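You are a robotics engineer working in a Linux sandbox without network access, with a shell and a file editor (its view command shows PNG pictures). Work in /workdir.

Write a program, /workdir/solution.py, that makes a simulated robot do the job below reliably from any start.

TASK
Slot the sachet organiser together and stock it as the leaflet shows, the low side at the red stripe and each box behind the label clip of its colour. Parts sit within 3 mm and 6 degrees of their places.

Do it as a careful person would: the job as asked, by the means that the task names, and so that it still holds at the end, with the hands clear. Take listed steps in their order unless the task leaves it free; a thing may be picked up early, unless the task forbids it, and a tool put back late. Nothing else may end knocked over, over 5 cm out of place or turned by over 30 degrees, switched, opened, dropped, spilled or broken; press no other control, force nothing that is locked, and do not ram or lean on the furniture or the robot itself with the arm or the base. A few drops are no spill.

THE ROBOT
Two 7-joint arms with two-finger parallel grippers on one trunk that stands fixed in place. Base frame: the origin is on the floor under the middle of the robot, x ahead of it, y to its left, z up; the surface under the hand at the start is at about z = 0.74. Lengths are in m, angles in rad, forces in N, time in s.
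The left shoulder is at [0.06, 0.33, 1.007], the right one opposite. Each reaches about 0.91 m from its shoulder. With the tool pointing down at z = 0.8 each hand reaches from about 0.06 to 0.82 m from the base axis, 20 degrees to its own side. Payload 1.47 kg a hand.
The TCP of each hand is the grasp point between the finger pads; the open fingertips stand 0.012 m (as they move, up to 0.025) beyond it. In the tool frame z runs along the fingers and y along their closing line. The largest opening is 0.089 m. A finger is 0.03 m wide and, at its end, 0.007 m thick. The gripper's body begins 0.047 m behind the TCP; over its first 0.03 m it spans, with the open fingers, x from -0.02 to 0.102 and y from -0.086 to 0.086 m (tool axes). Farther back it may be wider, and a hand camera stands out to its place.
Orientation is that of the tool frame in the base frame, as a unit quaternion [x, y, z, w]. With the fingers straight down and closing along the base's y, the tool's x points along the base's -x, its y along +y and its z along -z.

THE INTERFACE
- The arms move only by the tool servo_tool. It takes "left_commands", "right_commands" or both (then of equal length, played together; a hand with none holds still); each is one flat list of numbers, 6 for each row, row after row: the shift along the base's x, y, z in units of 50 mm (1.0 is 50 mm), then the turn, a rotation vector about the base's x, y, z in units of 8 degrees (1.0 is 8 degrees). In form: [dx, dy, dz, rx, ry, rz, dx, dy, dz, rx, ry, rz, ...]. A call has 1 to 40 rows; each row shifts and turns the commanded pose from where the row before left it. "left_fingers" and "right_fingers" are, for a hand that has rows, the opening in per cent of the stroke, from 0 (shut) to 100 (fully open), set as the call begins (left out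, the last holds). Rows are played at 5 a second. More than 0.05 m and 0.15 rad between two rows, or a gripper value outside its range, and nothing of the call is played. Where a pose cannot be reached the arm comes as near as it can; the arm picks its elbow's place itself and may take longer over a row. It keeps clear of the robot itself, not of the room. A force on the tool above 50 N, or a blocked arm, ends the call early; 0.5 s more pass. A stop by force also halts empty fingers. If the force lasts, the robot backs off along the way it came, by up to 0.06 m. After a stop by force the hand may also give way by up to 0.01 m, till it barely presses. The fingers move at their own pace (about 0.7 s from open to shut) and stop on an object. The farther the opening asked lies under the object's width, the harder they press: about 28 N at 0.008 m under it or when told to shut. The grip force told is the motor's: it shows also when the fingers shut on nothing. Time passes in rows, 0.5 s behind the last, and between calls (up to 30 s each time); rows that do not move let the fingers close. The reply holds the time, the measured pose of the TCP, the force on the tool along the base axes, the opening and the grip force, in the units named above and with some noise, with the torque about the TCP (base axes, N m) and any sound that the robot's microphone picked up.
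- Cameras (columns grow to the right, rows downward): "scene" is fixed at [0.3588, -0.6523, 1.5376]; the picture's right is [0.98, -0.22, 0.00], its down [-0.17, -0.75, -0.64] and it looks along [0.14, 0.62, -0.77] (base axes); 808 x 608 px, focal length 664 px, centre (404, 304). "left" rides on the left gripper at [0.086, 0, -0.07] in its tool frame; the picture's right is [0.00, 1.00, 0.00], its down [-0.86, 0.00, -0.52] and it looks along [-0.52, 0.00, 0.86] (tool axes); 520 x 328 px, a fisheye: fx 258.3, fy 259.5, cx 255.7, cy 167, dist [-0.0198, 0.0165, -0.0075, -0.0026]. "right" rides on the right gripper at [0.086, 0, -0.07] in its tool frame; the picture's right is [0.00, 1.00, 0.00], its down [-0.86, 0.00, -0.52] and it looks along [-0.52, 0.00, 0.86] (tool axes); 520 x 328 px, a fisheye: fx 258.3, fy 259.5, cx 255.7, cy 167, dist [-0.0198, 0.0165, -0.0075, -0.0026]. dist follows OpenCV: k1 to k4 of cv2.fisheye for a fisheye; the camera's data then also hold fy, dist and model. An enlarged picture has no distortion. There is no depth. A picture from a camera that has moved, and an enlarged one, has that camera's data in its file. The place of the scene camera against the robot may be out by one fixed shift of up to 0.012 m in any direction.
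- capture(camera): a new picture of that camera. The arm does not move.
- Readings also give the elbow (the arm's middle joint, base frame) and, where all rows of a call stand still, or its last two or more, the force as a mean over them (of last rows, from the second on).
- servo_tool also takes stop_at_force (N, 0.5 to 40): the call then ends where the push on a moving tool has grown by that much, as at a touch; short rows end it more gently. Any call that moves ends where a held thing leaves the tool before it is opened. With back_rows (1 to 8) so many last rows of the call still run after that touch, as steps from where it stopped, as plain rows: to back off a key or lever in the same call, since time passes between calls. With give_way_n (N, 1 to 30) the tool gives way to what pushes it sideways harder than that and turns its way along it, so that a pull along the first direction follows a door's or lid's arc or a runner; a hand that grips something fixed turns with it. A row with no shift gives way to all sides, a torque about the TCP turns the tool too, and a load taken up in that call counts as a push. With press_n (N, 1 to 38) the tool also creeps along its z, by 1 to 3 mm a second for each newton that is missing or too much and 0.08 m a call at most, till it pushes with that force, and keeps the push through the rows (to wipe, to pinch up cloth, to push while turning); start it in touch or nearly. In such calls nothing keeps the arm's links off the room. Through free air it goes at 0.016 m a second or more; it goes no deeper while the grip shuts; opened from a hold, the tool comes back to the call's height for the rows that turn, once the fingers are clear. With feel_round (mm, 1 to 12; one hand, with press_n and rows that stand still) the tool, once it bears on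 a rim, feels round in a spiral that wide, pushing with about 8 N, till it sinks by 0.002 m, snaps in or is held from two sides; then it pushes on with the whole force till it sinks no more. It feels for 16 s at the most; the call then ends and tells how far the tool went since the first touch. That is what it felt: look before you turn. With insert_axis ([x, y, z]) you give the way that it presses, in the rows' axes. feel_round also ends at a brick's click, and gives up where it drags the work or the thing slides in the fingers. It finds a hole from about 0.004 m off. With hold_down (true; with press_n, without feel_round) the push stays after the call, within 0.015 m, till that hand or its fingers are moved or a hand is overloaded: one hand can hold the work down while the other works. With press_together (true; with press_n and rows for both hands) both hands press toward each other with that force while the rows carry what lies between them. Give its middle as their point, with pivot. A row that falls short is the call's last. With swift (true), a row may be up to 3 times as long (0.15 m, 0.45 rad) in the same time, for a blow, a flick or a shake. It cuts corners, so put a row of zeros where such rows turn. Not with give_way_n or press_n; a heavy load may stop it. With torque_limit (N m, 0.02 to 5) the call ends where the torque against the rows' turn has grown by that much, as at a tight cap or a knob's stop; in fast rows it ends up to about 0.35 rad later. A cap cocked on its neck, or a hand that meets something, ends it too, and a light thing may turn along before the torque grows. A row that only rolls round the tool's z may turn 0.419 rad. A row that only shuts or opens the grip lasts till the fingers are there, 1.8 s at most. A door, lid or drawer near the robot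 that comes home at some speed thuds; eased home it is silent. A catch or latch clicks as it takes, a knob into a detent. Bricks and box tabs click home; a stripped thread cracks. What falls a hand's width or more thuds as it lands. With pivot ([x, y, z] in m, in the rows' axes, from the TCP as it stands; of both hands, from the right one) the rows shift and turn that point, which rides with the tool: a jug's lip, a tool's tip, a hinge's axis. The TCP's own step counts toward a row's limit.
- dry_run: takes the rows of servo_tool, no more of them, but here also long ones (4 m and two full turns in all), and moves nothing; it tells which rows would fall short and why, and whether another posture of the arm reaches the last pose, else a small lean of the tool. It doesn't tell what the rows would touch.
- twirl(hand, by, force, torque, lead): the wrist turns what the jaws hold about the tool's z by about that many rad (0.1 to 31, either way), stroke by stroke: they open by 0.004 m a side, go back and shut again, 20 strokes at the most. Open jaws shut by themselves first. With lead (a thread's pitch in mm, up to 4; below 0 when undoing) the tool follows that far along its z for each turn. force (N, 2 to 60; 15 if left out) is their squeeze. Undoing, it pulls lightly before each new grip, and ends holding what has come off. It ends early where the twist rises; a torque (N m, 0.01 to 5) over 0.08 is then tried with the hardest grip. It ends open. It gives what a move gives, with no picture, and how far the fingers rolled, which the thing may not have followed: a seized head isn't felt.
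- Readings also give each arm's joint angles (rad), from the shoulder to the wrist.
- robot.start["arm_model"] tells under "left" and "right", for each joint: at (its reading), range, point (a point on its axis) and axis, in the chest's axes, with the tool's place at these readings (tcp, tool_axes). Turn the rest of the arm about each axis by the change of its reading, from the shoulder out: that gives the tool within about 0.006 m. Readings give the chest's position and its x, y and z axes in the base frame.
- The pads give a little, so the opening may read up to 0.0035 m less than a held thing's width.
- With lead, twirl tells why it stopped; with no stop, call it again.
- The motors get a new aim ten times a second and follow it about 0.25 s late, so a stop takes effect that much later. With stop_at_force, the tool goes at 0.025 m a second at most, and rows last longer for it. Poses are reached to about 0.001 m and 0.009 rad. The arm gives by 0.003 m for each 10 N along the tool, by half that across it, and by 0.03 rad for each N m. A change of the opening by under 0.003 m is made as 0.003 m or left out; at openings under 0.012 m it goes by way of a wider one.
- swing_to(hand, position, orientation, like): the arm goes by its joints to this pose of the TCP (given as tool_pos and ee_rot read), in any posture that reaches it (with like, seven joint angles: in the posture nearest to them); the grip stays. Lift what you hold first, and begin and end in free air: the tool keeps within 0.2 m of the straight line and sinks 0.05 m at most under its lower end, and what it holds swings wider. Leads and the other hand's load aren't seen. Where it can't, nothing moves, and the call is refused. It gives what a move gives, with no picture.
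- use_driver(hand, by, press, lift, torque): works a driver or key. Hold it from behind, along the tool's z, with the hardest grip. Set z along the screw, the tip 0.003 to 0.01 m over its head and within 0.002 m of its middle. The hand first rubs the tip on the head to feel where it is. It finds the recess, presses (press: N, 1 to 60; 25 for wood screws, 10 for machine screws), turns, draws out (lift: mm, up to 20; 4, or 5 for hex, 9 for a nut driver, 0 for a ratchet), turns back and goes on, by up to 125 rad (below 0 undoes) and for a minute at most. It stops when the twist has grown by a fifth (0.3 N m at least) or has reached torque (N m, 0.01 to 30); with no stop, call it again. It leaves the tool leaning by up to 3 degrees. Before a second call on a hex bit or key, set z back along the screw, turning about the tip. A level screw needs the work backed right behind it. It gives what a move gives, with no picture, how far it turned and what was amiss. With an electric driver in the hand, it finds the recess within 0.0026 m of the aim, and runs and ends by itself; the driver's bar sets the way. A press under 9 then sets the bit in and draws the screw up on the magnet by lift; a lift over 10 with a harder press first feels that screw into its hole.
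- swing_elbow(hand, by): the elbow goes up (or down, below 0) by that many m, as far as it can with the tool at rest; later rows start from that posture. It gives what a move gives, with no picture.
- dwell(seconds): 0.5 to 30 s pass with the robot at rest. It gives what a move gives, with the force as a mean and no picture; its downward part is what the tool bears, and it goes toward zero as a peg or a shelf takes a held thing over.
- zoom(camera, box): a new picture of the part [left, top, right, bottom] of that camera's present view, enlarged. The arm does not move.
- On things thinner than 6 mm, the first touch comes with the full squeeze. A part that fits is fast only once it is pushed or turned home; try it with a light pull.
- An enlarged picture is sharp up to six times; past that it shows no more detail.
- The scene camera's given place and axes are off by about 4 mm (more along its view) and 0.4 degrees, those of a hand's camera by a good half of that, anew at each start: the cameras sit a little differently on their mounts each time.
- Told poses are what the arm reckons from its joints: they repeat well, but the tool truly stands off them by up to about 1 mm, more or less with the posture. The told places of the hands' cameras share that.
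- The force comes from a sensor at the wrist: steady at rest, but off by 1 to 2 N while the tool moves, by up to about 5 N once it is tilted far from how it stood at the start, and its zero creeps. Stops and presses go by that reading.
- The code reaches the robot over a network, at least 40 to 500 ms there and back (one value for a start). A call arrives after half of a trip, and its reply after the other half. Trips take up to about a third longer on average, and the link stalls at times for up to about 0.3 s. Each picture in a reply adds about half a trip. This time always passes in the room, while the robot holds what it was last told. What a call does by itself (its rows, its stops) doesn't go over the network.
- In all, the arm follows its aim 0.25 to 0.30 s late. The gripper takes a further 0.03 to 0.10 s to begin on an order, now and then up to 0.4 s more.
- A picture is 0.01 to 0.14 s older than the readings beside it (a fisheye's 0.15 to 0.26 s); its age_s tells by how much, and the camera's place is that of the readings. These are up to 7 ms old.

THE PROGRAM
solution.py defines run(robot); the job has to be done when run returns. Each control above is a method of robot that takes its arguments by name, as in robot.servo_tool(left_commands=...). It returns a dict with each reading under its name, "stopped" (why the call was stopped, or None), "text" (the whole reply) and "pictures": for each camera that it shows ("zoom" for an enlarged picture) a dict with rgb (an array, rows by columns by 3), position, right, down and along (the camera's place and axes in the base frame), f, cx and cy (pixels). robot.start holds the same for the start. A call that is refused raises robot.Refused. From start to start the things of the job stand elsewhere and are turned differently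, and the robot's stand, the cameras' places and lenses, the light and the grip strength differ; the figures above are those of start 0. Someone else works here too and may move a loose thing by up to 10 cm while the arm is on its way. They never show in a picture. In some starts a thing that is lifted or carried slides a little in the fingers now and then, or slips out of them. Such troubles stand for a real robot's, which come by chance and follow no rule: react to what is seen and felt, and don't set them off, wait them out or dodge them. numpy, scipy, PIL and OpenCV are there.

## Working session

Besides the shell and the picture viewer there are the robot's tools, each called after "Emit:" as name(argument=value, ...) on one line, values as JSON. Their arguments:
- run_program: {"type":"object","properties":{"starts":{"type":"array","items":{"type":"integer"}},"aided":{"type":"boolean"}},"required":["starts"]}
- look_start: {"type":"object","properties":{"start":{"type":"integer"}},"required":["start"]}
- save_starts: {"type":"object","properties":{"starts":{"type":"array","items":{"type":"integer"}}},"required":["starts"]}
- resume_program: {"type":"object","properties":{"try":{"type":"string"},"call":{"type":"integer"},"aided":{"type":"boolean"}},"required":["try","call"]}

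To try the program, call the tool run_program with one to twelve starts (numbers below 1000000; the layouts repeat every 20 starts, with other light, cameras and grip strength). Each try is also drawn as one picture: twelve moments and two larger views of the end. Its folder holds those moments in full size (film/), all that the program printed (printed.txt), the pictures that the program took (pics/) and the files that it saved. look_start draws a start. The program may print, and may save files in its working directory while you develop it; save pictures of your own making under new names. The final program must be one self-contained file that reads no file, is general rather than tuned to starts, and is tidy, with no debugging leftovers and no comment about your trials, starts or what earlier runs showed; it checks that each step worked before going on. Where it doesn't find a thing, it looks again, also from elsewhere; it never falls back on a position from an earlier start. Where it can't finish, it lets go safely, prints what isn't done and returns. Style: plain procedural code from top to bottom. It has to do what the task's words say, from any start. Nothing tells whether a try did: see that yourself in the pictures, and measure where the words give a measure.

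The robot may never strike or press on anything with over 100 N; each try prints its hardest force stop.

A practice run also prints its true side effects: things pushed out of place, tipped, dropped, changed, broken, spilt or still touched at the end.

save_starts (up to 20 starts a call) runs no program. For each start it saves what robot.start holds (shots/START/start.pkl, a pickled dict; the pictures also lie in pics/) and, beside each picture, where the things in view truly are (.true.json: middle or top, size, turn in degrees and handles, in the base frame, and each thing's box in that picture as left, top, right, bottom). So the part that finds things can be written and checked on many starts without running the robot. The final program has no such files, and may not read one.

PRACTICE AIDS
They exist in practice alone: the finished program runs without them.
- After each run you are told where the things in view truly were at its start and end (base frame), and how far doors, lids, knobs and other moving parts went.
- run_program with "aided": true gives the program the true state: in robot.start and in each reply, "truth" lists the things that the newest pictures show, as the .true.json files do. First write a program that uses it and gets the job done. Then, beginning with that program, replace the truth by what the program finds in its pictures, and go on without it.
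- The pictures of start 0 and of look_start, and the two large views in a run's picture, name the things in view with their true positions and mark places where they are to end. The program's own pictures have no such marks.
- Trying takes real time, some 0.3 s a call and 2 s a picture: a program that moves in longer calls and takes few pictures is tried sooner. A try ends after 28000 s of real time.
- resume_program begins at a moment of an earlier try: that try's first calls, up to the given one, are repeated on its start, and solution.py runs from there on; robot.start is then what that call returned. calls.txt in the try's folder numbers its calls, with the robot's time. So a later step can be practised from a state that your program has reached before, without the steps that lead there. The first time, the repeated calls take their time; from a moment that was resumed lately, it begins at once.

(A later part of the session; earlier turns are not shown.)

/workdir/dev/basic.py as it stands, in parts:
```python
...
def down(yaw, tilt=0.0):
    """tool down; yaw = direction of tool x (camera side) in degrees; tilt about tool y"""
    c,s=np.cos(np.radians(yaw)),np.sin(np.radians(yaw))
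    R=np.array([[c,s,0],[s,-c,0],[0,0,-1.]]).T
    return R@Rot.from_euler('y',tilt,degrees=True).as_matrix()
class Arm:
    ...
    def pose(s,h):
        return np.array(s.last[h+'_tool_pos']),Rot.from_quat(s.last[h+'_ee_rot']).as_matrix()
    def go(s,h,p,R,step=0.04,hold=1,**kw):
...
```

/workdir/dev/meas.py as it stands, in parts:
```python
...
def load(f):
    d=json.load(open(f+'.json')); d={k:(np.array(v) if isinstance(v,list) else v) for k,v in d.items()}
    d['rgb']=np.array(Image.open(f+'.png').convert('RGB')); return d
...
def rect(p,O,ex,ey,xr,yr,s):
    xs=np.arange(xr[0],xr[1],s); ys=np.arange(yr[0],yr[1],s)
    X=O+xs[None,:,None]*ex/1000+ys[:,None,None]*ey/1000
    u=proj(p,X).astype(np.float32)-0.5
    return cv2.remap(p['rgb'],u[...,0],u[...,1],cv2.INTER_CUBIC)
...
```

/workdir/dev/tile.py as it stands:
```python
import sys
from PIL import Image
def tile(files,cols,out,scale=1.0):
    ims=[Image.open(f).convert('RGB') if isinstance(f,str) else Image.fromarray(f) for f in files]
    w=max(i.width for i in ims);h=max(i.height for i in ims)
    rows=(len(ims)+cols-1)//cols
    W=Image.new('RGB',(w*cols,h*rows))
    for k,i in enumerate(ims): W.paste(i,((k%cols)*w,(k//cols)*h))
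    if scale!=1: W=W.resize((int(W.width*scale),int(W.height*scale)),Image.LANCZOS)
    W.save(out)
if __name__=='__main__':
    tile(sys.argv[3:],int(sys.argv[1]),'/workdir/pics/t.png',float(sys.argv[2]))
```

View /workdir/pics/t.png

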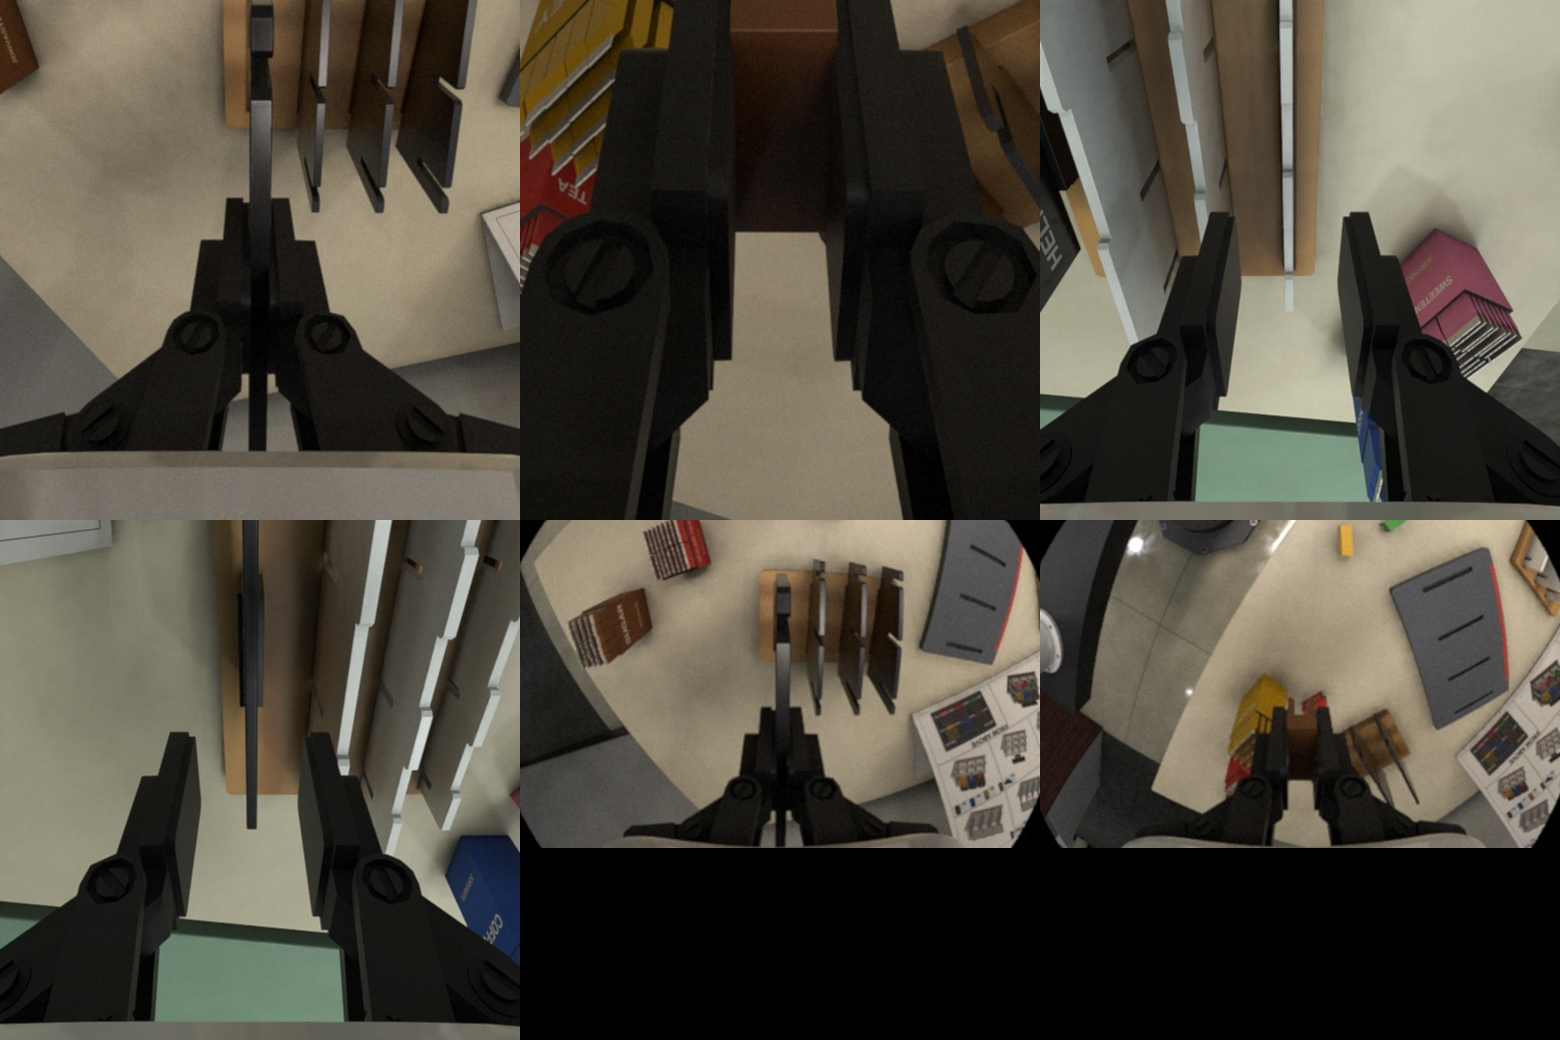

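```bash
cd /workdir; cat dev/basic.py > solution.py; cat >> solution.py <<'EOF'
def proj(p,X):
    d=np.array(X)-p['position']; z=d@p['along']
    return np.array([p['cx']+p['f']*(d@p['right'])/z,p['cy']+p['f']*(d@p['down'])/z])
def run(robot):
    t0=time.time()
    a=Arm(robot); sc=robot.start['pictures']['scene']
    T={t['name']:t for t in robot.start['truth']}
    def zs(X,w):
        u=proj(sc,X); h=w*sc['f']/np.linalg.norm(np.array(X)-sc['position'])/2
        try: robot.zoom(camera='scene',box=[float(u[0]-h),float(u[1]-h*.75),float(u[0]+h),float(u[1]+h*.75)])
        except Exception as e: print(e)
    def loc(t,v):
        return np.array(t['centre'])+Rot.from_euler('z',t['yaw'],degrees=True).apply(v)
    def zh(h,X,w):
        p=robot.start['pictures'][h]; p0,R0=np.array(robot.start[h+'_tool_pos']),Rot.from_quat(robot.start[h+'_ee_rot']).as_matrix()
        q,R=a.pose(h); C=q+R@R0.T@(p['position']-p0); A=np.array([p['right'],p['down'],p['along']])@R0@R.T
        d=A@(np.array(X)-C); th=np.arctan2(np.hypot(d[0],d[1]),d[2]); u=np.array([p['cx'],p['cy']])+p['f']*th*d[:2]/np.hypot(d[0],d[1])
        hh=w/2/np.linalg.norm(d)*p['f']
        robot.zoom(camera=h,box=[float(u[0]-hh),float(u[1]-hh),float(u[0]+hh),float(u[1]+hh)])
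    def look(h,X,yaw,tilt,d,w):
        R=down(yaw,tilt); al=R@[-0.52,0,0.854]
        a.go(h,np.array(X)-al*d-R@[0.086,0,-0.07],R); zh(h,X,w)
    a.go('right',[0.3,-0.5,1.1],down(150))
    H=loc(T['tall rail'],[0,0.04,0]); y=T['tall rail']['yaw']
    a.go('left',[0.4,0.3,1.1],down(180))
    a.go('left',[0.4,0.3,1.1],down(-90))
    a.go('left',H+[-0.03,0,0.2],down(y))
    look('left',H,y,-25,0.22,0.11)
    a.go('left',H+[-0.03,0,0.2],down(y))
    a.go('left',H+[-0.03,0,0.2],down(y+90))
    look('left',H,y+90,0,0.22,0.2)
    B=np.array(T['organiser base']['centre']); yb=T['organiser base']['yaw']
    a.go('left',[0.4,0.3,1.1],down(-90))
    look('left',B,-170,31,0.36,0.32)
    look('left',loc(T['organiser base'],[0.0355,0,0.007]),-170,31,0.25,0.11)
    look('left',loc(T['medium rail'],[0,0.02,-0.02]),-170,31,0.36,0.34)
    a.go('left',[0.3,0.5,1.1],down(-150))
    W=np.mean([t['centre'] for t in robot.start['truth'] if t['name']=='sloping wall'],0)
    look('right',W-[0,0,0.04],170,31,0.36,0.25)
    for n in ('sugar box','spiced tea box','brown label clip'):
        zs(T[n]['centre'],0.17 if 'box' in n else 0.1)
    zs(H,0.15)
    c=T['brown label clip']; 
    for s in (0,180):
        yy=(c['yaw']+90+s+130)%360-130
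        a.go('right',np.array(c['centre'])+[0,0,0.25],down(60))
        a.go('right',np.array(c['centre'])+[0,0,0.25],down(yy))
        look('right',c['centre'],yy,0,0.25,0.1)
    a.go('right',[0.45,-0.1,1.05],down(60))
    a.go('right',[0.45,-0.1,1.05],down(170))
    a.go('right',B+[0.05,0,0.33],down(180,-10))
    robot.zoom(camera='right',box=[130,37,390,297])
    print('real',t0,time.time()-t0)
EOF
```

```text
(no output)
```

Emit:
run_program(starts=[13,1,18], aided=true)

```text
start 13: the program ran to its end; ended at 56 s after 36 calls; force stops 0; side effects: none; picture: runs/005_start13/film.png
truly, at the start (base frame, m): organiser base middle [0.384, 0.087, 0.747], turned -94.0 degrees; sloping wall middle [0.484, -0.133, 0.797], turned -93.0 degrees; sloping wall middle [0.482, -0.173, 0.797], turned -93.0 degrees; sloping wall middle [0.48, -0.213, 0.797], turned -93.0 degrees; sloping wall middle [0.478, -0.253, 0.797], turned -93.0 degrees; low rail middle [0.419, 0.448, 0.769], turned -108.0 degrees; medium rail middle [0.457, 0.436, 0.778], turned -108.0 degrees; tall rail middle [0.496, 0.424, 0.787], turned -108.0 degrees; green label clip middle [0.236, 0.186, 0.751], turned -96.0 degrees; green tea box middle [0.316, 0.289, 0.777], turned -84.0 degrees; red label clip middle [0.355, -0.086, 0.751], turned -127.0 degrees; spiced tea box middle [0.343, -0.246, 0.777], turned -64.0 degrees; pink label clip middle [0.26, 0.308, 0.751], turned 42.0 degrees; sweetener box middle [0.321, 0.378, 0.777], turned -79.0 degrees; brown label clip middle [0.225, 0.062, 0.751], turned -97.0 degrees; sugar box middle [0.391, -0.37, 0.796], turned 162.0 degrees
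truly, at the end (base frame, m): organiser base middle [0.384, 0.087, 0.747], turned -94.0 degrees; sloping wall middle [0.484, -0.133, 0.797], turned -93.0 degrees; sloping wall middle [0.482, -0.173, 0.797], turned -93.0 degrees; sloping wall middle [0.48, -0.213, 0.797], turned -93.0 degrees; sloping wall middle [0.478, -0.253, 0.797], turned -93.0 degrees; low rail middle [0.419, 0.448, 0.769], turned -108.0 degrees; medium rail middle [0.457, 0.436, 0.778], turned -108.0 degrees; tall rail middle [0.496, 0.424, 0.787], turned -108.0 degrees; green label clip middle [0.236, 0.186, 0.751], turned -96.0 degrees; green tea box middle [0.316, 0.289, 0.777], turned -84.0 degrees; red label clip middle [0.355, -0.086, 0.751], turned -127.0 degrees; spiced tea box middle [0.343, -0.246, 0.777], turned -64.0 degrees; pink label clip middle [0.26, 0.308, 0.751], turned 42.0 degrees; sweetener box middle [0.321, 0.378, 0.777], turned -79.0 degrees; brown label clip middle [0.225, 0.062, 0.751], turned -97.0 degrees; sugar box middle [0.391, -0.37, 0.796], turned 162.0 degrees
 t 16.6 real 1.3
go left [0.419  0.0932 1.0026] err [-0.1 -0.4 -0.3] [-0.08  0.08  0.02] F [-0.2, 0.0, 0.1] w 0.0888 q [-1.913, -1.522, 0.956, 1.524, 1.367, 2.719, 2.855] None t 19.7 real 4.4
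go left [0.4172 0.0579 0.8997] err [ 0.5  1.1 -0.2] [-0.06 -0.25  0.03] F [-0.2, 0.0, 0.0] w 0.0888 q [-1.785, -1.712, 1.073, 1.684, 1.581, 2.611, 2.985] None t 22.0 real 2.2
go left [0.511  0.436  1.0136] err [0.2 0.6 1.1] [-0.13 -0.29  0.16] F [-0.3, -0.5, -0.1] w 0.0888 q [-2.676, -1.382, 1.1, 1.176, 1.098, 2.484, 2.244] None t 25.8 real 3.9
go left [0.3 0.5 1.1] err [-0.6 -0.6 -0.7] [ 0.13  0.39 -0.09] F [0.3, -0.1, -0.1] w 0.0888 q [-2.492, -1.428, 0.632, 2.079, 0.843, 2.246, 1.89] None t 28.6 real 2.9
go right [ 0.516  -0.1992  1.0126] err [ 0.1  0.1 -0.3] [0.07 0.08 0.34] F [0.0, -0.1, 0.0] w 0.0888 q [0.384, 0.464, -0.286, 1.302, 0.278, 1.916, -2.855] None t 31.9 real 4.0
go right [0.225 0.062 1.001] err [ 60.2 -54.6   2.8] [ 6.83  3.41 21.92] F [0.3, 0.0, 0.0] w 0.0888 q [0.733, -0.269, 0.166, 2.22, 0.187, 1.161, -0.609] None t 38.1 real 4.9
go right [0.225 0.062 1.001] err [ 22.3 -20.1   1.3] [ 2.77 -0.4  32.42] F [0.2, -0.2, -0.3] w 0.0888 q [0.648, -0.251, 0.403, 2.189, 0.141, 1.15, 0.541] None t 40.8 real 3.8
go right [0.2687 0.0566 0.8945] err [-17.8 -12.9  91.3] [ 2.31 -0.14 27.86] F [0.1, -0.3, 0.0] w 0.0888 q [0.635, -0.222, 0.421, 2.206, 0.127, 1.11, 0.63] None t 41.9 real 2.2
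go right [0.225 0.062 1.001] err [ 24.  -16.8 -14.2] [  2.02   1.17 -37.15] F [-0.1, 0.1, 0.1] w 0.0888 q [0.641, -0.22, 0.421, 2.203, 0.127, 1.114, 0.599] None t 43.5 real 1.4
go right [0.225 0.062 1.001] err [ 24.1 -16.8 -14.3] [   0.19    3.09 -149.19] F [0.2, 0.0, -0.1] w 0.0888 q [0.642, -0.22, 0.419, 2.203, 0.127, 1.114, 0.581] None t 44.6 real 2.3
go right [0.1813 0.0674 0.8945] err [ 57.3 -19.4  78.3] [   0.3     2.53 -125.95] F [0.2, 0.1, 0.0] w 0.0888 q [0.691, -0.209, 0.4, 2.234, 0.124, 1.079, 0.206] None t 46.3 real 2.9
go right [ 0.45 -0.1   1.05] err [ 0.8  0.1 -0.3] [ 0.26  0.02 -0.51] F [0.0, -0.2, 0.1] w 0.0888 q [0.463, -0.089, 0.063, 1.902, 0.01, 1.328, -0.515] None t 49.5 real 2.6
go right [ 0.45 -0.1   1.05] err [-0.9  0.4 -0.6] [0.35 0.08 0.13] F [0.0, 0.0, -0.1] w 0.0888 q [0.524, -0.096, 0.009, 1.909, 0.005, 1.325, -2.438] None t 53.5 real 3.9
go right [0.434 0.087 1.077] err [-0.8  0.7 -0.2] [-0.33 -0.1  -0.14] F [0.1, -0.1, 0.0] w 0.0888 q [0.714, 0.197, 0.211, 1.52, -0.188, 1.328, -2.185] None t 55.6 real 2.8
real 1798308755.4049659 90.32389903068542

start 1: the program ran to its end; ended at 62 s after 36 calls; force stops 0; side effects: none; picture: runs/005_start1/film.png
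truly, at the start (base frame, m): organiser base middle [0.503, -0.021, 0.747], turned -176.0 degrees; sloping wall middle [0.578, -0.152, 0.797], turned -92.0 degrees; sloping wall middle [0.577, -0.192, 0.797], turned -92.0 degrees; sloping wall middle [0.575, -0.232, 0.797], turned -92.0 degrees; sloping wall middle [0.574, -0.272, 0.797], turned -92.0 degrees; low rail middle [0.424, 0.292, 0.769], turned -85.0 degrees; medium rail middle [0.464, 0.295, 0.778], turned -85.0 degrees; tall rail middle [0.504, 0.299, 0.787], turned -85.0 degrees; green label clip middle [0.364, 0.18, 0.751], turned -103.0 degrees; green tea box middle [0.352, 0.285, 0.777], turned -100.0 degrees; red label clip middle [0.343, -0.142, 0.751], turned 83.0 degrees; spiced tea box middle [0.471, -0.351, 0.777], turned -74.0 degrees; pink label clip middle [0.388, 0.106, 0.751], turned -55.0 degrees; sweetener box middle [0.339, 0.381, 0.777], turned -20.0 degrees; brown label clip middle [0.377, -0.157, 0.751], turned -86.0 degrees; sugar box middle [0.309, -0.396, 0.796], turned -167.0 degrees
truly, at the end (base frame, m): organiser base middle [0.503, -0.021, 0.747], turned -176.0 degrees; sloping wall middle [0.578, -0.152, 0.797], turned -92.0 degrees; sloping wall middle [0.577, -0.192, 0.797], turned -92.0 degrees; sloping wall middle [0.575, -0.232, 0.797], turned -92.0 degrees; sloping wall middle [0.574, -0.272, 0.797], turned -92.0 degrees; low rail middle [0.424, 0.292, 0.769], turned -85.0 degrees; medium rail middle [0.464, 0.295, 0.778], turned -85.0 degrees; tall rail middle [0.504, 0.299, 0.787], turned -85.0 degrees; green label clip middle [0.364, 0.18, 0.751], turned -103.0 degrees; green tea box middle [0.352, 0.285, 0.777], turned -100.0 degrees; red label clip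 middle [0.343, -0.142, 0.751], turned 83.0 degrees; spiced tea box middle [0.471, -0.351, 0.777], turned -74.0 degrees; pink label clip middle [0.388, 0.106, 0.751], turned -55.0 degrees; sweetener box middle [0.339, 0.381, 0.777], turned -20.0 degrees; brown label clip middle [0.377, -0.157, 0.751], turned -86.0 degrees; sugar box middle [0.309, -0.396, 0.796], turned -167.0 degrees
err [-3.4  9.2  2. ] [ 0.56 -0.64  2.13] F [0.9, -0.3, 0.8] w 0.0888 q [0.559, 1.04, -0.506, 0.389, 0.778, 2.183, -2.423] None t 25.2 real 5.4
go left [ 0.5032 -0.0172  0.8997] err [-0.6  0.1 -0.7] [ 0.4  -0.1   0.01] F [0.6, -0.2, 0.0] w 0.0888 q [0.888, 0.838, -0.642, 1.147, 0.71, 1.787, -2.686] None t 26.9 real 1.8
go left [0.5189 0.3029 1.0136] err [-0.1  0.1  1. ] [ 0.02 -0.17 -0.12] F [0.6, -0.4, 0.6] w 0.0888 q [0.3, 0.445, -0.401, 1.337, 0.215, 1.93, -3.061] None t 29.9 real 3.2
go left [0.3 0.5 1.1] err [-0.6 -0.2  0.2] [-0.3  -0.2   0.13] F [0.1, -0.3, 0.3] w 0.0888 q [0.117, -0.726, -0.469, 2.192, -0.298, 1.616, -2.876] None t 32.4 real 2.7
go right [ 0.611  -0.2182  1.0126] err [-14.8 -13.2   3.4] [-0.63 -1.14 -0.93] F [0.0, 0.1, -0.8] w 0.0888 q [0.215, 0.977, -0.466, 0.443, 0.517, 2.265, -2.875] None t 35.6 real 5.0
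612.6907640753873 is not a number from 0 to 608
go right [ 0.377 -0.157  1.001] err [ 0.7  0.1 -0.1] [ 0.14  0.21 -0.1 ] F [0.2, 0.0, 0.2] w 0.0888 q [0.998, -0.428, -0.431, 2.318, -0.182, 1.223, -0.38] None t 40.2 real 4.6
go right [ 0.377 -0.157  1.001] err [-0.7  0.5  0. ] [-0.12  0.11  0.13] F [0.5, 0.3, 0.0] w 0.0888 q [0.827, -0.407, -0.281, 2.323, -0.119, 1.215, 0.538] None t 42.6 real 3.4
go right [ 0.4209 -0.1539  0.8945] err [ 0.1 -0.6  0.3] [-0.34 -0.01 -0.22] F [0.3, 0.2, 0.0] w 0.0888 q [0.805, -0.134, -0.344, 2.402, -0.066, 0.873, 0.44] None t 44.1 real 1.5
go right [ 0.377 -0.157  1.001] err [0.7 1.  0. ] [0.2  0.11 0.26] F [0.5, 0.0, -0.1] w 0.0888 q [0.951, -0.421, -0.391, 2.32, -0.162, 1.216, -0.405] None t 46.7 real 2.6
go right [ 0.377 -0.157  1.001] err [ 0.  -1.1  0.1] [ 0.12 -0.23 -0.22] F [0.2, 0.3, 0.0] w 0.0888 q [1.375, -0.553, -0.73, 2.314, -0.375, 1.276, -2.37] None t 50.9 real 4.8
go right [ 0.3331 -0.1601  0.8945] err [ 0.6 -0.3 -0.3] [-0.11 -0.    0.24] F [0.4, 0.2, 0.1] w 0.0888 q [1.346, -0.562, -0.77, 2.641, -0.464, 0.979, -2.283] None t 52.3 real 1.5
go right [ 0.45 -0.1   1.05] err [-0.9  0.5  1.2] [ 0.02 -0.26 -0.16] F [0.4, 0.2, 0.0] w 0.0888 q [1.084, -0.11, -0.517, 1.904, -0.059, 1.33, -0.459] None t 56.7 real 4.3
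go right [ 0.45 -0.1   1.05] err [1.  0.5 0.2] [-0.1   0.12  0.02] F [0.2, 0.1, 0.0] w 0.0888 q [1.22, -0.108, -0.653, 1.895, -0.066, 1.335, -2.379] None t 60.5 real 3.8
go right [ 0.553 -0.021  1.077] err [-0.4  0.7 -0.9] [-0.08 -0.21 -0.35] F [0.4, 0.3, 0.1] w 0.0888 q [1.127, 0.286, -0.635, 1.47, 0.08, 1.286, -2.628] None t 62.1 real 2.3
real 1798308751.2645304 94.004638671875

start 18: the program ran to its end; ended at 69 s after 36 calls; force stops 0; side effects: none; picture: runs/005_start18/film.png
truly, at the start (base frame, m): organiser base middle [0.473, -0.018, 0.747], turned -180.0 degrees; sloping wall middle [0.556, -0.193, 0.797], turned -85.0 degrees; sloping wall middle [0.56, -0.233, 0.797], turned -85.0 degrees; sloping wall middle [0.563, -0.272, 0.797], turned -85.0 degrees; sloping wall middle [0.567, -0.312, 0.797], turned -85.0 degrees; low rail middle [0.44, 0.248, 0.769], turned -99.0 degrees; medium rail middle [0.48, 0.241, 0.778], turned -99.0 degrees; tall rail middle [0.519, 0.235, 0.787], turned -99.0 degrees; green label clip middle [0.43, -0.14, 0.751], turned -79.0 degrees; green tea box middle [0.272, 0.194, 0.777], turned -88.0 degrees; red label clip middle [0.447, -0.224, 0.751], turned -107.0 degrees; spiced tea box middle [0.383, -0.289, 0.777], turned -76.0 degrees; pink label clip middle [0.275, 0.112, 0.751], turned -176.0 degrees; sweetener box middle [0.361, 0.237, 0.777], turned 87.0 degrees; brown label clip middle [0.319, -0.15, 0.751], turned -115.0 degrees; sugar box middle [0.316, -0.496, 0.796], turned -10.0 degrees
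truly, at the end (base frame, m): organiser base middle [0.473, -0.018, 0.747], turned -180.0 degrees; sloping wall middle [0.556, -0.193, 0.797], turned -85.0 degrees; sloping wall middle [0.56, -0.233, 0.797], turned -85.0 degrees; sloping wall middle [0.563, -0.272, 0.797], turned -85.0 degrees; sloping wall middle [0.567, -0.312, 0.797], turned -85.0 degrees; low rail middle [0.44, 0.248, 0.769], turned -99.0 degrees; medium rail middle [0.48, 0.241, 0.778], turned -99.0 degrees; tall rail middle [0.519, 0.235, 0.787], turned -99.0 degrees; green label clip middle [0.43, -0.14, 0.751], turned -79.0 degrees; green tea box middle [0.272, 0.194, 0.777], turned -88.0 degrees; red label clip middle [0.447, -0.224, 0.751], turned -107.0 degrees; spiced tea box middle [0.383, -0.289, 0.777], turned -76.0 degrees; pink label clip middle [0.275, 0.112, 0.751], turned -176.0 degrees; sweetener box middle [0.361, 0.237, 0.777], turned 87.0 degrees; brown label clip middle [0.319, -0.15, 0.751], turned -115.0 degrees; sugar box middle [0.316, -0.496, 0.796], turned -10.0 degrees
 t 23.1 real 4.1
go left [ 0.508  -0.0118  1.0026] err [ 0.2 -0.6 -0.2] [ 0.07 -0.13  0.11] F [-0.3, -1.0, -0.5] w 0.0888 q [0.499, 0.766, -0.005, 0.85, 0.349, 1.941, -2.414] None t 26.4 real 3.9
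go left [ 0.4731 -0.0117  0.8997] err [-0.4  0.8  0.3] [ 0.07 -0.13  0.11] F [-0.1, -0.9, -0.4] w 0.0888 q [0.567, 0.616, -0.044, 1.386, 0.361, 1.571, -2.519] None t 28.4 real 2.1
go left [0.5348 0.244  1.0136] err [0.2 0.1 0.1] [ 0.01 -0.28  0.24] F [-0.2, -0.8, -0.2] w 0.0888 q [0.229, 0.504, -0.188, 1.225, 0.215, 1.943, -2.901] None t 31.5 real 3.0
go left [0.3 0.5 1.1] err [ 0.1 -0.1  0. ] [-0.03  0.11 -0.09] F [-0.1, -0.5, 0.3] w 0.0888 q [0.045, -0.7, -0.426, 2.194, -0.271, 1.602, -2.916] None t 34.8 real 3.4
go right [ 0.5965 -0.2587  1.0126] err [-1.  -0.   0.6] [ 0.08 -0.29  0.09] F [0.1, 0.0, 0.0] w 0.0888 q [3.025, -1.04, -2.292, 0.426, -0.471, 2.288, -2.641] None t 38.2 real 4.1
go right [ 0.319 -0.15   1.001] err [-0.1  0.4 -1. ] [ 0.37 -0.18 -0.1 ] F [0.4, 0.3, -0.3] w 0.0888 q [2.372, 1.159, -2.257, 2.379, 0.803, 1.681, -1.246] None t 44.6 real 4.8
go right [ 0.319 -0.15   1.001] err [0.  0.3 0.5] [0.36 0.04 0.04] F [0.0, 0.6, -0.3] w 0.0888 q [2.204, 1.335, -2.257, 2.349, 0.904, 1.852, 0.11] None t 48.0 real 4.4
go right [ 0.3589 -0.1686  0.8945] err [ 0.2  0.5 -0.3] [-0.15  0.39  0.04] F [0.3, 0.8, -0.3] w 0.0888 q [2.162, 1.283, -1.955, 2.494, 1.091, 1.567, 0.051] None t 49.7 real 1.8
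go right [ 0.319 -0.15   1.001] err [ 0.4 -0.7  0.6] [ 0.47 -0.13  0.26] F [0.2, 0.2, -0.2] w 0.0888 q [2.478, 1.047, -2.281, 2.391, 0.724, 1.588, -1.171] None t 53.7 real 3.9
go right [ 0.319 -0.15   1.001] err [ 0.2  0.5 -0.3] [-0.14 -0.09 -0.07] F [0.2, 0.4, 0.1] w 0.0888 q [2.784, 0.801, -2.407, 2.419, 0.508, 1.4, -2.595] None t 57.3 real 3.6
go right [ 0.2791 -0.1314  0.8945] err [0.2 0.  0.5] [-0.16 -0.2  -0.18] F [0.1, 0.2, 0.0] w 0.0888 q [2.906, 0.841, -2.222, 2.691, 0.702, 1.154, -2.548] None t 59.0 real 2.5
go right [ 0.45 -0.1   1.05] err [-0.7  0.2 -0.6] [-0.06  0.1   0.  ] F [0.1, 0.4, -0.3] w 0.0888 q [1.991, 0.731, -1.902, 1.857, 0.682, 1.571, -1.061] None t 63.0 real 4.2
go right [ 0.45 -0.1   1.05] err [-0.1  0.3 -0.5] [0.35 0.08 0.02] F [-0.2, 0.3, -0.4] w 0.0888 q [2.323, 0.3, -1.951, 1.897, 0.29, 1.367, -2.67] None t 67.1 real 5.0
go right [ 0.523 -0.018  1.077] err [-0.7 -0.2 -0.1] [ 0.02  0.13 -0.23] F [-0.1, 0.6, -0.1] w 0.0888 q [1.665, 0.375, -1.262, 1.569, 0.291, 1.302, -2.74] None t 68.7 real 1.8
real 1798308755.215845 103.01212000846863
```

```bash
cd /workdir; ls runs/005_start1/pics/*.png | xargs -n1 basename | tr '\n' ' '; P=runs/005_start1/pics; python3 dev/tile.py 3 1 $(ls $P/*zoom.png | head -6); cp pics/t.png pics/t1.png; python3 dev/tile.py 3 0.8 $(ls $P/*zoom.png | tail -6); for s in 1 13 18; do head -3 runs/005_start$s/printed.txt | cut -c 1-190; done
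```

```text
000_left.png 000_right.png 000_scene.png 007_zoom.png 012_zoom.png 017_zoom.png 019_zoom.png 021_zoom.png 025_zoom.png 026_zoom.png 027_zoom.png 028_zoom.png 033_zoom.png 039_zoom.png 044_zoom.png go right [ 0.3 -0.5  1.1] err [ 0.2 -0.3  0. ] [ 0.08 -0.14  0.09] F [0.4, 0.3, 0.0] w 0.0888 q [0.476, -0.88, -0.632, 2.173, -0.478, 1.721, -2.66] None t 2.8 real 4.1
go left [0.4 0.3 1.1] err [0.  0.1 0.3] [-0.   -0.11  0.11] F [0.0, -0.3, 0.3] w 0.0888 q [1.21, -0.721, -0.735, 2.066, -0.461, 1.642, -2.564] None t 4.2 real 1.6
go left [0.4 0.3 1.1] err [0.1 0.2 0.4] [-0.24 -0.08 -0.32] F [-0.1, 0.1, 0.6] w 0.0888 q [0.813, -0.553, -0.522, 2.087, -0.262, 1.545, -1.211] None t 7.6 real 3.6
go right [ 0.3 -0.5  1.1] err [-1.3 -0.4  0.2] [ 0.08 -0.14 -0.13] F [0.1, 0.1, -0.1] w 0.0888 q [0.124, -0.733, -0.469, 2.196, -0.307, 1.618, -2.869] None t 3.8 real 4.3
go left [0.4 0.3 1.1] err [-0.1  0.   0.4] [0.   0.   0.11] F [0.0, 0.1, 0.0] w 0.0888 q [-1.063, -0.737, 0.747, 2.063, 0.475, 1.655, 2.726] None t 5.9 real 2.4
go left [0.4 0.3 1.1] err [-0.1  0.5 -0.3] [  0.16  -0.16 -19.63] F [-0.3, -0.1, 0.1] w 0.0888 q [-2.351, -1.686, 0.394, 1.894, 1.129, 2.7, 3.061] None t 8.9 real 5.1
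go right [ 0.3 -0.5  1.1] err [-0.1 -0.4  0.3] [0.14 0.08 0.2 ] F [0.0, 0.4, 0.1] w 0.0888 q [0.801, -1.086, -0.703, 2.138, -0.644, 1.895, -2.433] None t 2.7 real 3.2
go left [0.4 0.3 1.1] err [-0.4  0.3 -0.2] [-0.11  0.    0.11] F [0.4, 0.0, -0.2] w 0.0888 q [0.579, -0.499, -0.363, 2.094, -0.171, 1.52, -2.875] None t 4.5 real 2.1
go left [0.4 0.3 1.1] err [ 0.1 -0.4 -0.1] [ 0.08  0.08 -0.16] F [0.1, 0.2, 0.0] w 0.0888 q [0.262, -0.459, -0.129, 2.093, -0.059, 1.504, -1.422] None t 8.1 real 4.1
```

View /workdir/pics/t1.png

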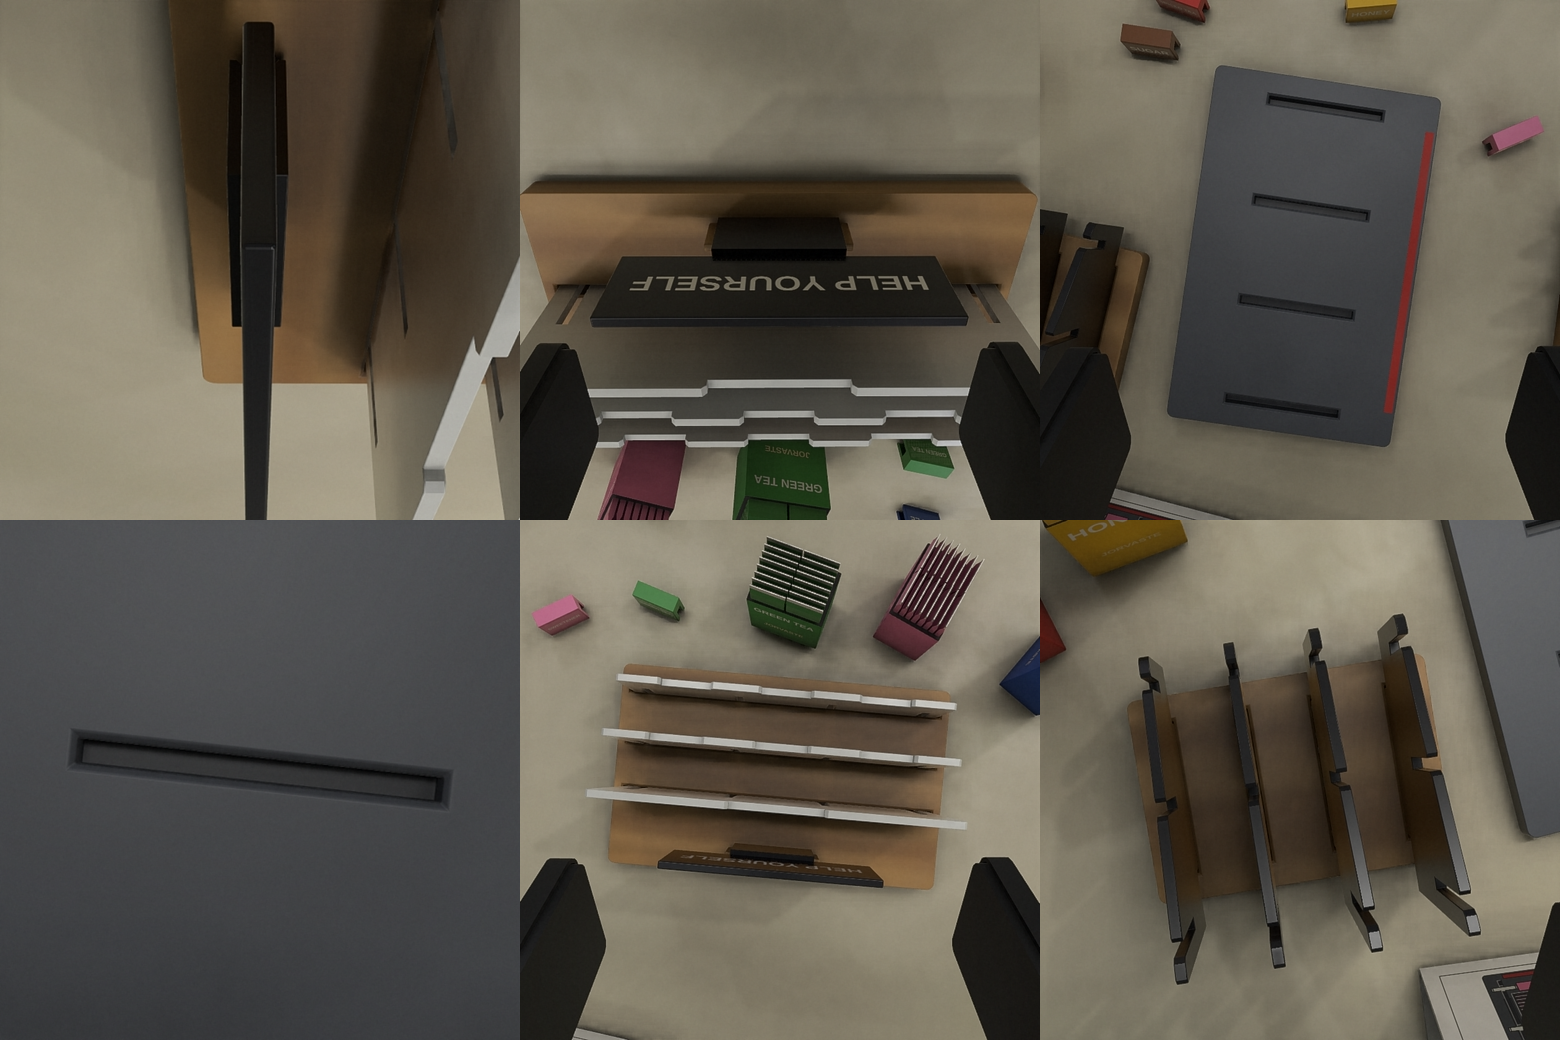

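View /workdir/pics/t.png

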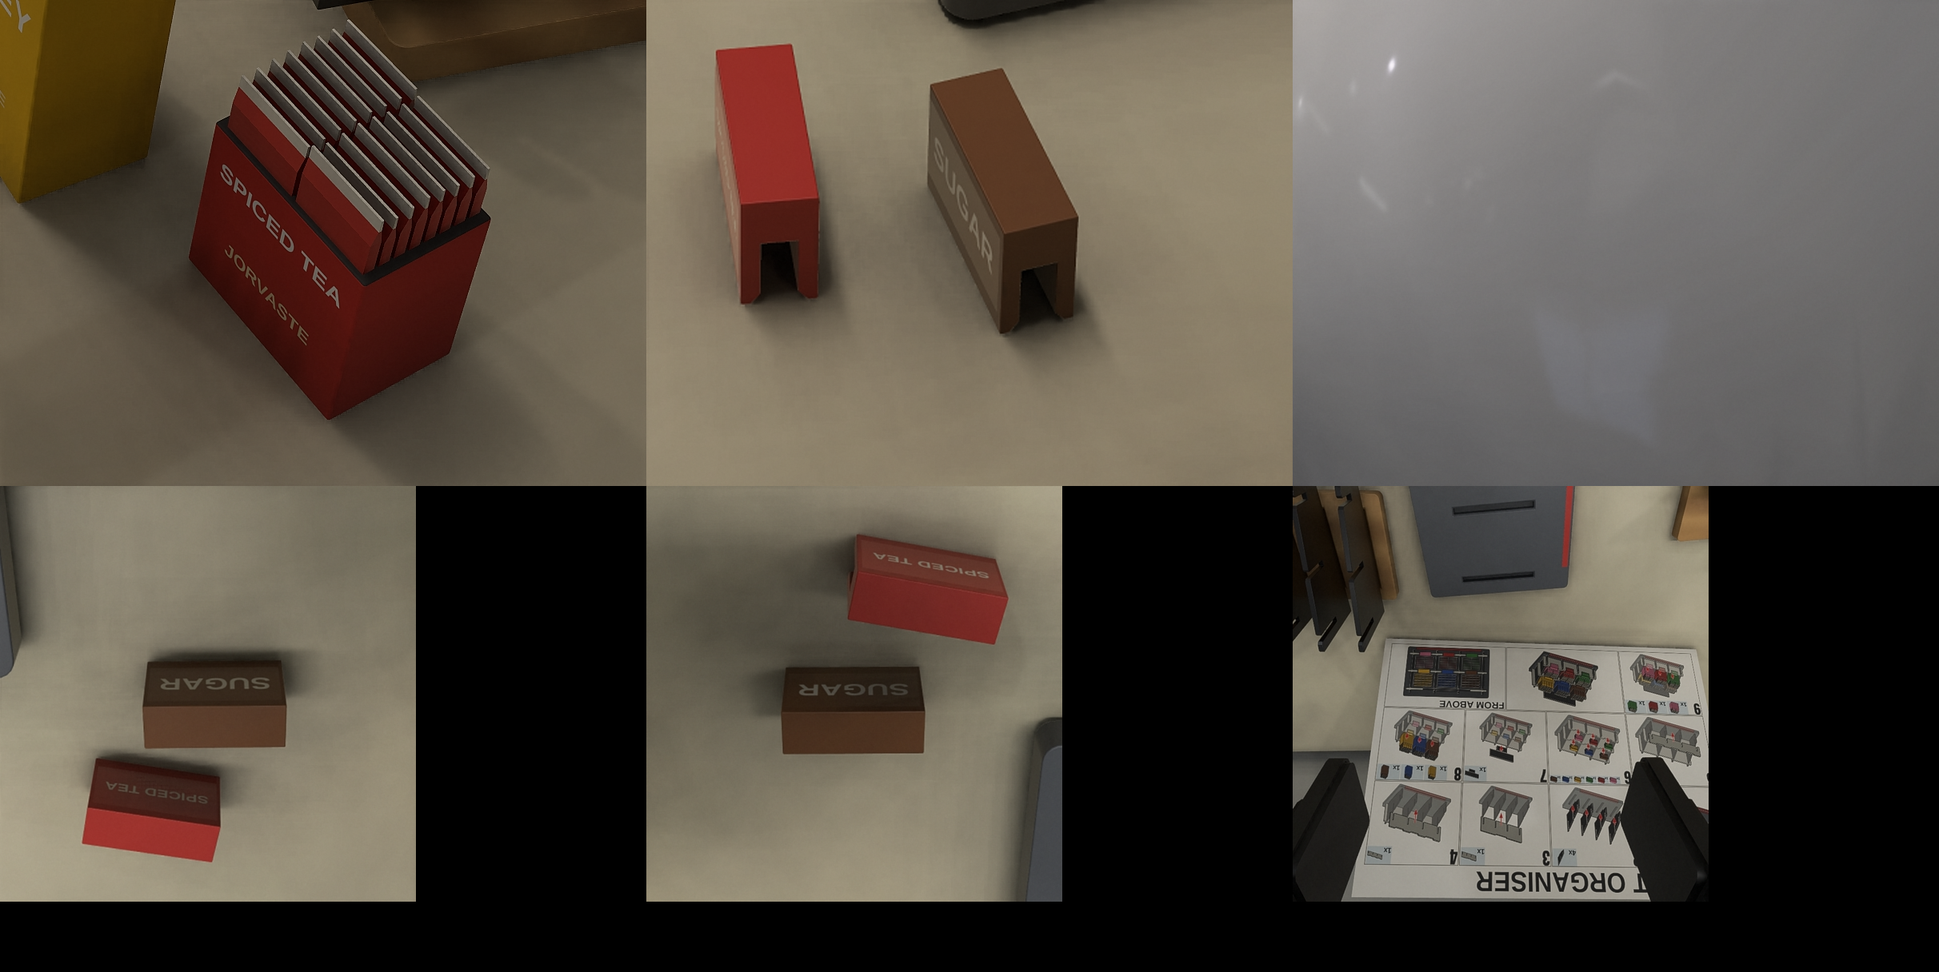

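```bash
cd /workdir; cat > /tmp/r.py <<'EOF'
import sys; sys.path.insert(0,'dev')
from meas import *
from tile import tile
P='runs/005_start1/pics/'
def grid(img,xr,yr,s,step=10):
    img=np.ascontiguousarray(np.clip(img.astype(float)*1.5,0,255).astype(np.uint8))
    for x in range(int(np.ceil(xr[0]/step))*step,xr[1],step):
        for y in range(int(np.ceil(yr[0]/step))*step,yr[1],step):
            cv2.circle(img,(round((x-xr[0])/s),round((y-yr[0])/s)),2 if x%50==0 and y%50==0 else 0,(0,255,255),-1)
    return img
def ax(y): y=np.radians(y); return np.array([np.cos(y),np.sin(y),0]),np.array([np.sin(y),-np.cos(y),0])
o=[]
for f,O,ex,ey,xr,yr,s in [('017',[0.503,-0.021,0.754],*ax(-176),(-140,140),(-100,100),0.4),
  ('021',[0.464,0.295,0.756],*ax(-85),(-140,140),(-120,80),0.4),
  ('025',[0.576,-0.212,0.756],*ax(-92),(-105,105),(-75,75),0.3),
  ('012',[0.5438,0.3025,0.74],ax(-85)[0],np.array([0,0,-1.]),(-84,84),(-110,10),0.24)]:
    p=load(P+f+'_zoom'); o.append(grid(rect(p,np.array(O),ex,ey,xr,yr,s),xr,yr,s))
tile(o,2,'pics/t.png')
def edges(p,O,ex,ey,r,w):
    s=0.05; im=rect(p,np.array(O),ex,ey,r,w,s).astype(float).mean(0)
    g=np.linalg.norm(ni.gaussian_filter1d(im,4,axis=0,order=1),axis=1)/s
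    k=[i for i in range(1,len(g)-1) if g[i]>g[i-1] and g[i]>=g[i+1] and g[i]>5]
    print(' '.join('%.2f(%d)'%(r[0]+i*s,g[i]) for i in k))
ex,ey=ax(-176); B=np.array([0.503,-0.021,0.754])
p=load(P+'017_zoom'); edges(p,B,ex,ey,(-135,135),(-5,5)); edges(p,B+ex*0.0355,ey,ex,(-90,90),(-1,1));edges(p,B+ey*0.076,ex,ey,(-135,135),(-1,1))
p=load(P+'019_zoom'); edges(p,B,ex,ey,(20,50),(-5,5)); edges(p,B+ex*0.0355,ey,ex,(-50,50),(-1,1))
EOF
python3 /tmp/r.py
```

```text
-127.50(9) -124.15(44) -123.05(10) -110.75(5) -109.80(15) -108.10(59) -105.70(35) -104.65(7) -101.30(38) -100.05(6) -39.70(11) -38.70(31) -37.20(45) -36.05(34) -34.90(6) -32.60(7) -30.05(48) 32.45(47) 33.85(22) 35.15(7) 36.40(10) 38.30(57) 39.45(33) 41.30(70) 42.55(6) 102.40(7) 103.65(61) 104.85(26) 106.05(11) 108.05(79) 109.20(5) 110.65(51) 111.55(5) 112.55(87) 113.70(11) 125.70(16) 126.80(67) 127.85(11) 128.75(5) 131.90(5)
-88.05(5) -83.85(11) -81.75(60) -80.75(29) -44.65(9) -43.40(50) -41.80(45) -40.50(57) -39.45(9) 36.70(7) 38.10(69) 39.15(40) 40.95(64) 41.95(10) 70.85(34) 77.10(34) 78.10(33) 79.05(72) 81.15(6) 83.05(9)
-124.65(13) -123.45(56) -122.05(6) -121.40(7) -99.55(30) 101.65(33) 124.75(12) 126.00(97) 127.15(16)
31.95(13) 32.55(57) 34.00(55) 34.60(77) 38.50(64) 39.70(77) 41.60(68)
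-44.05(7) -43.35(62) -41.85(44) -40.90(15) -40.25(73) -39.35(8) -38.80(9) 8.60(5) 20.05(5) 33.75(6) 37.00(8) 37.60(82) 38.20(5) 39.30(60) 41.00(61) 41.75(8)
```

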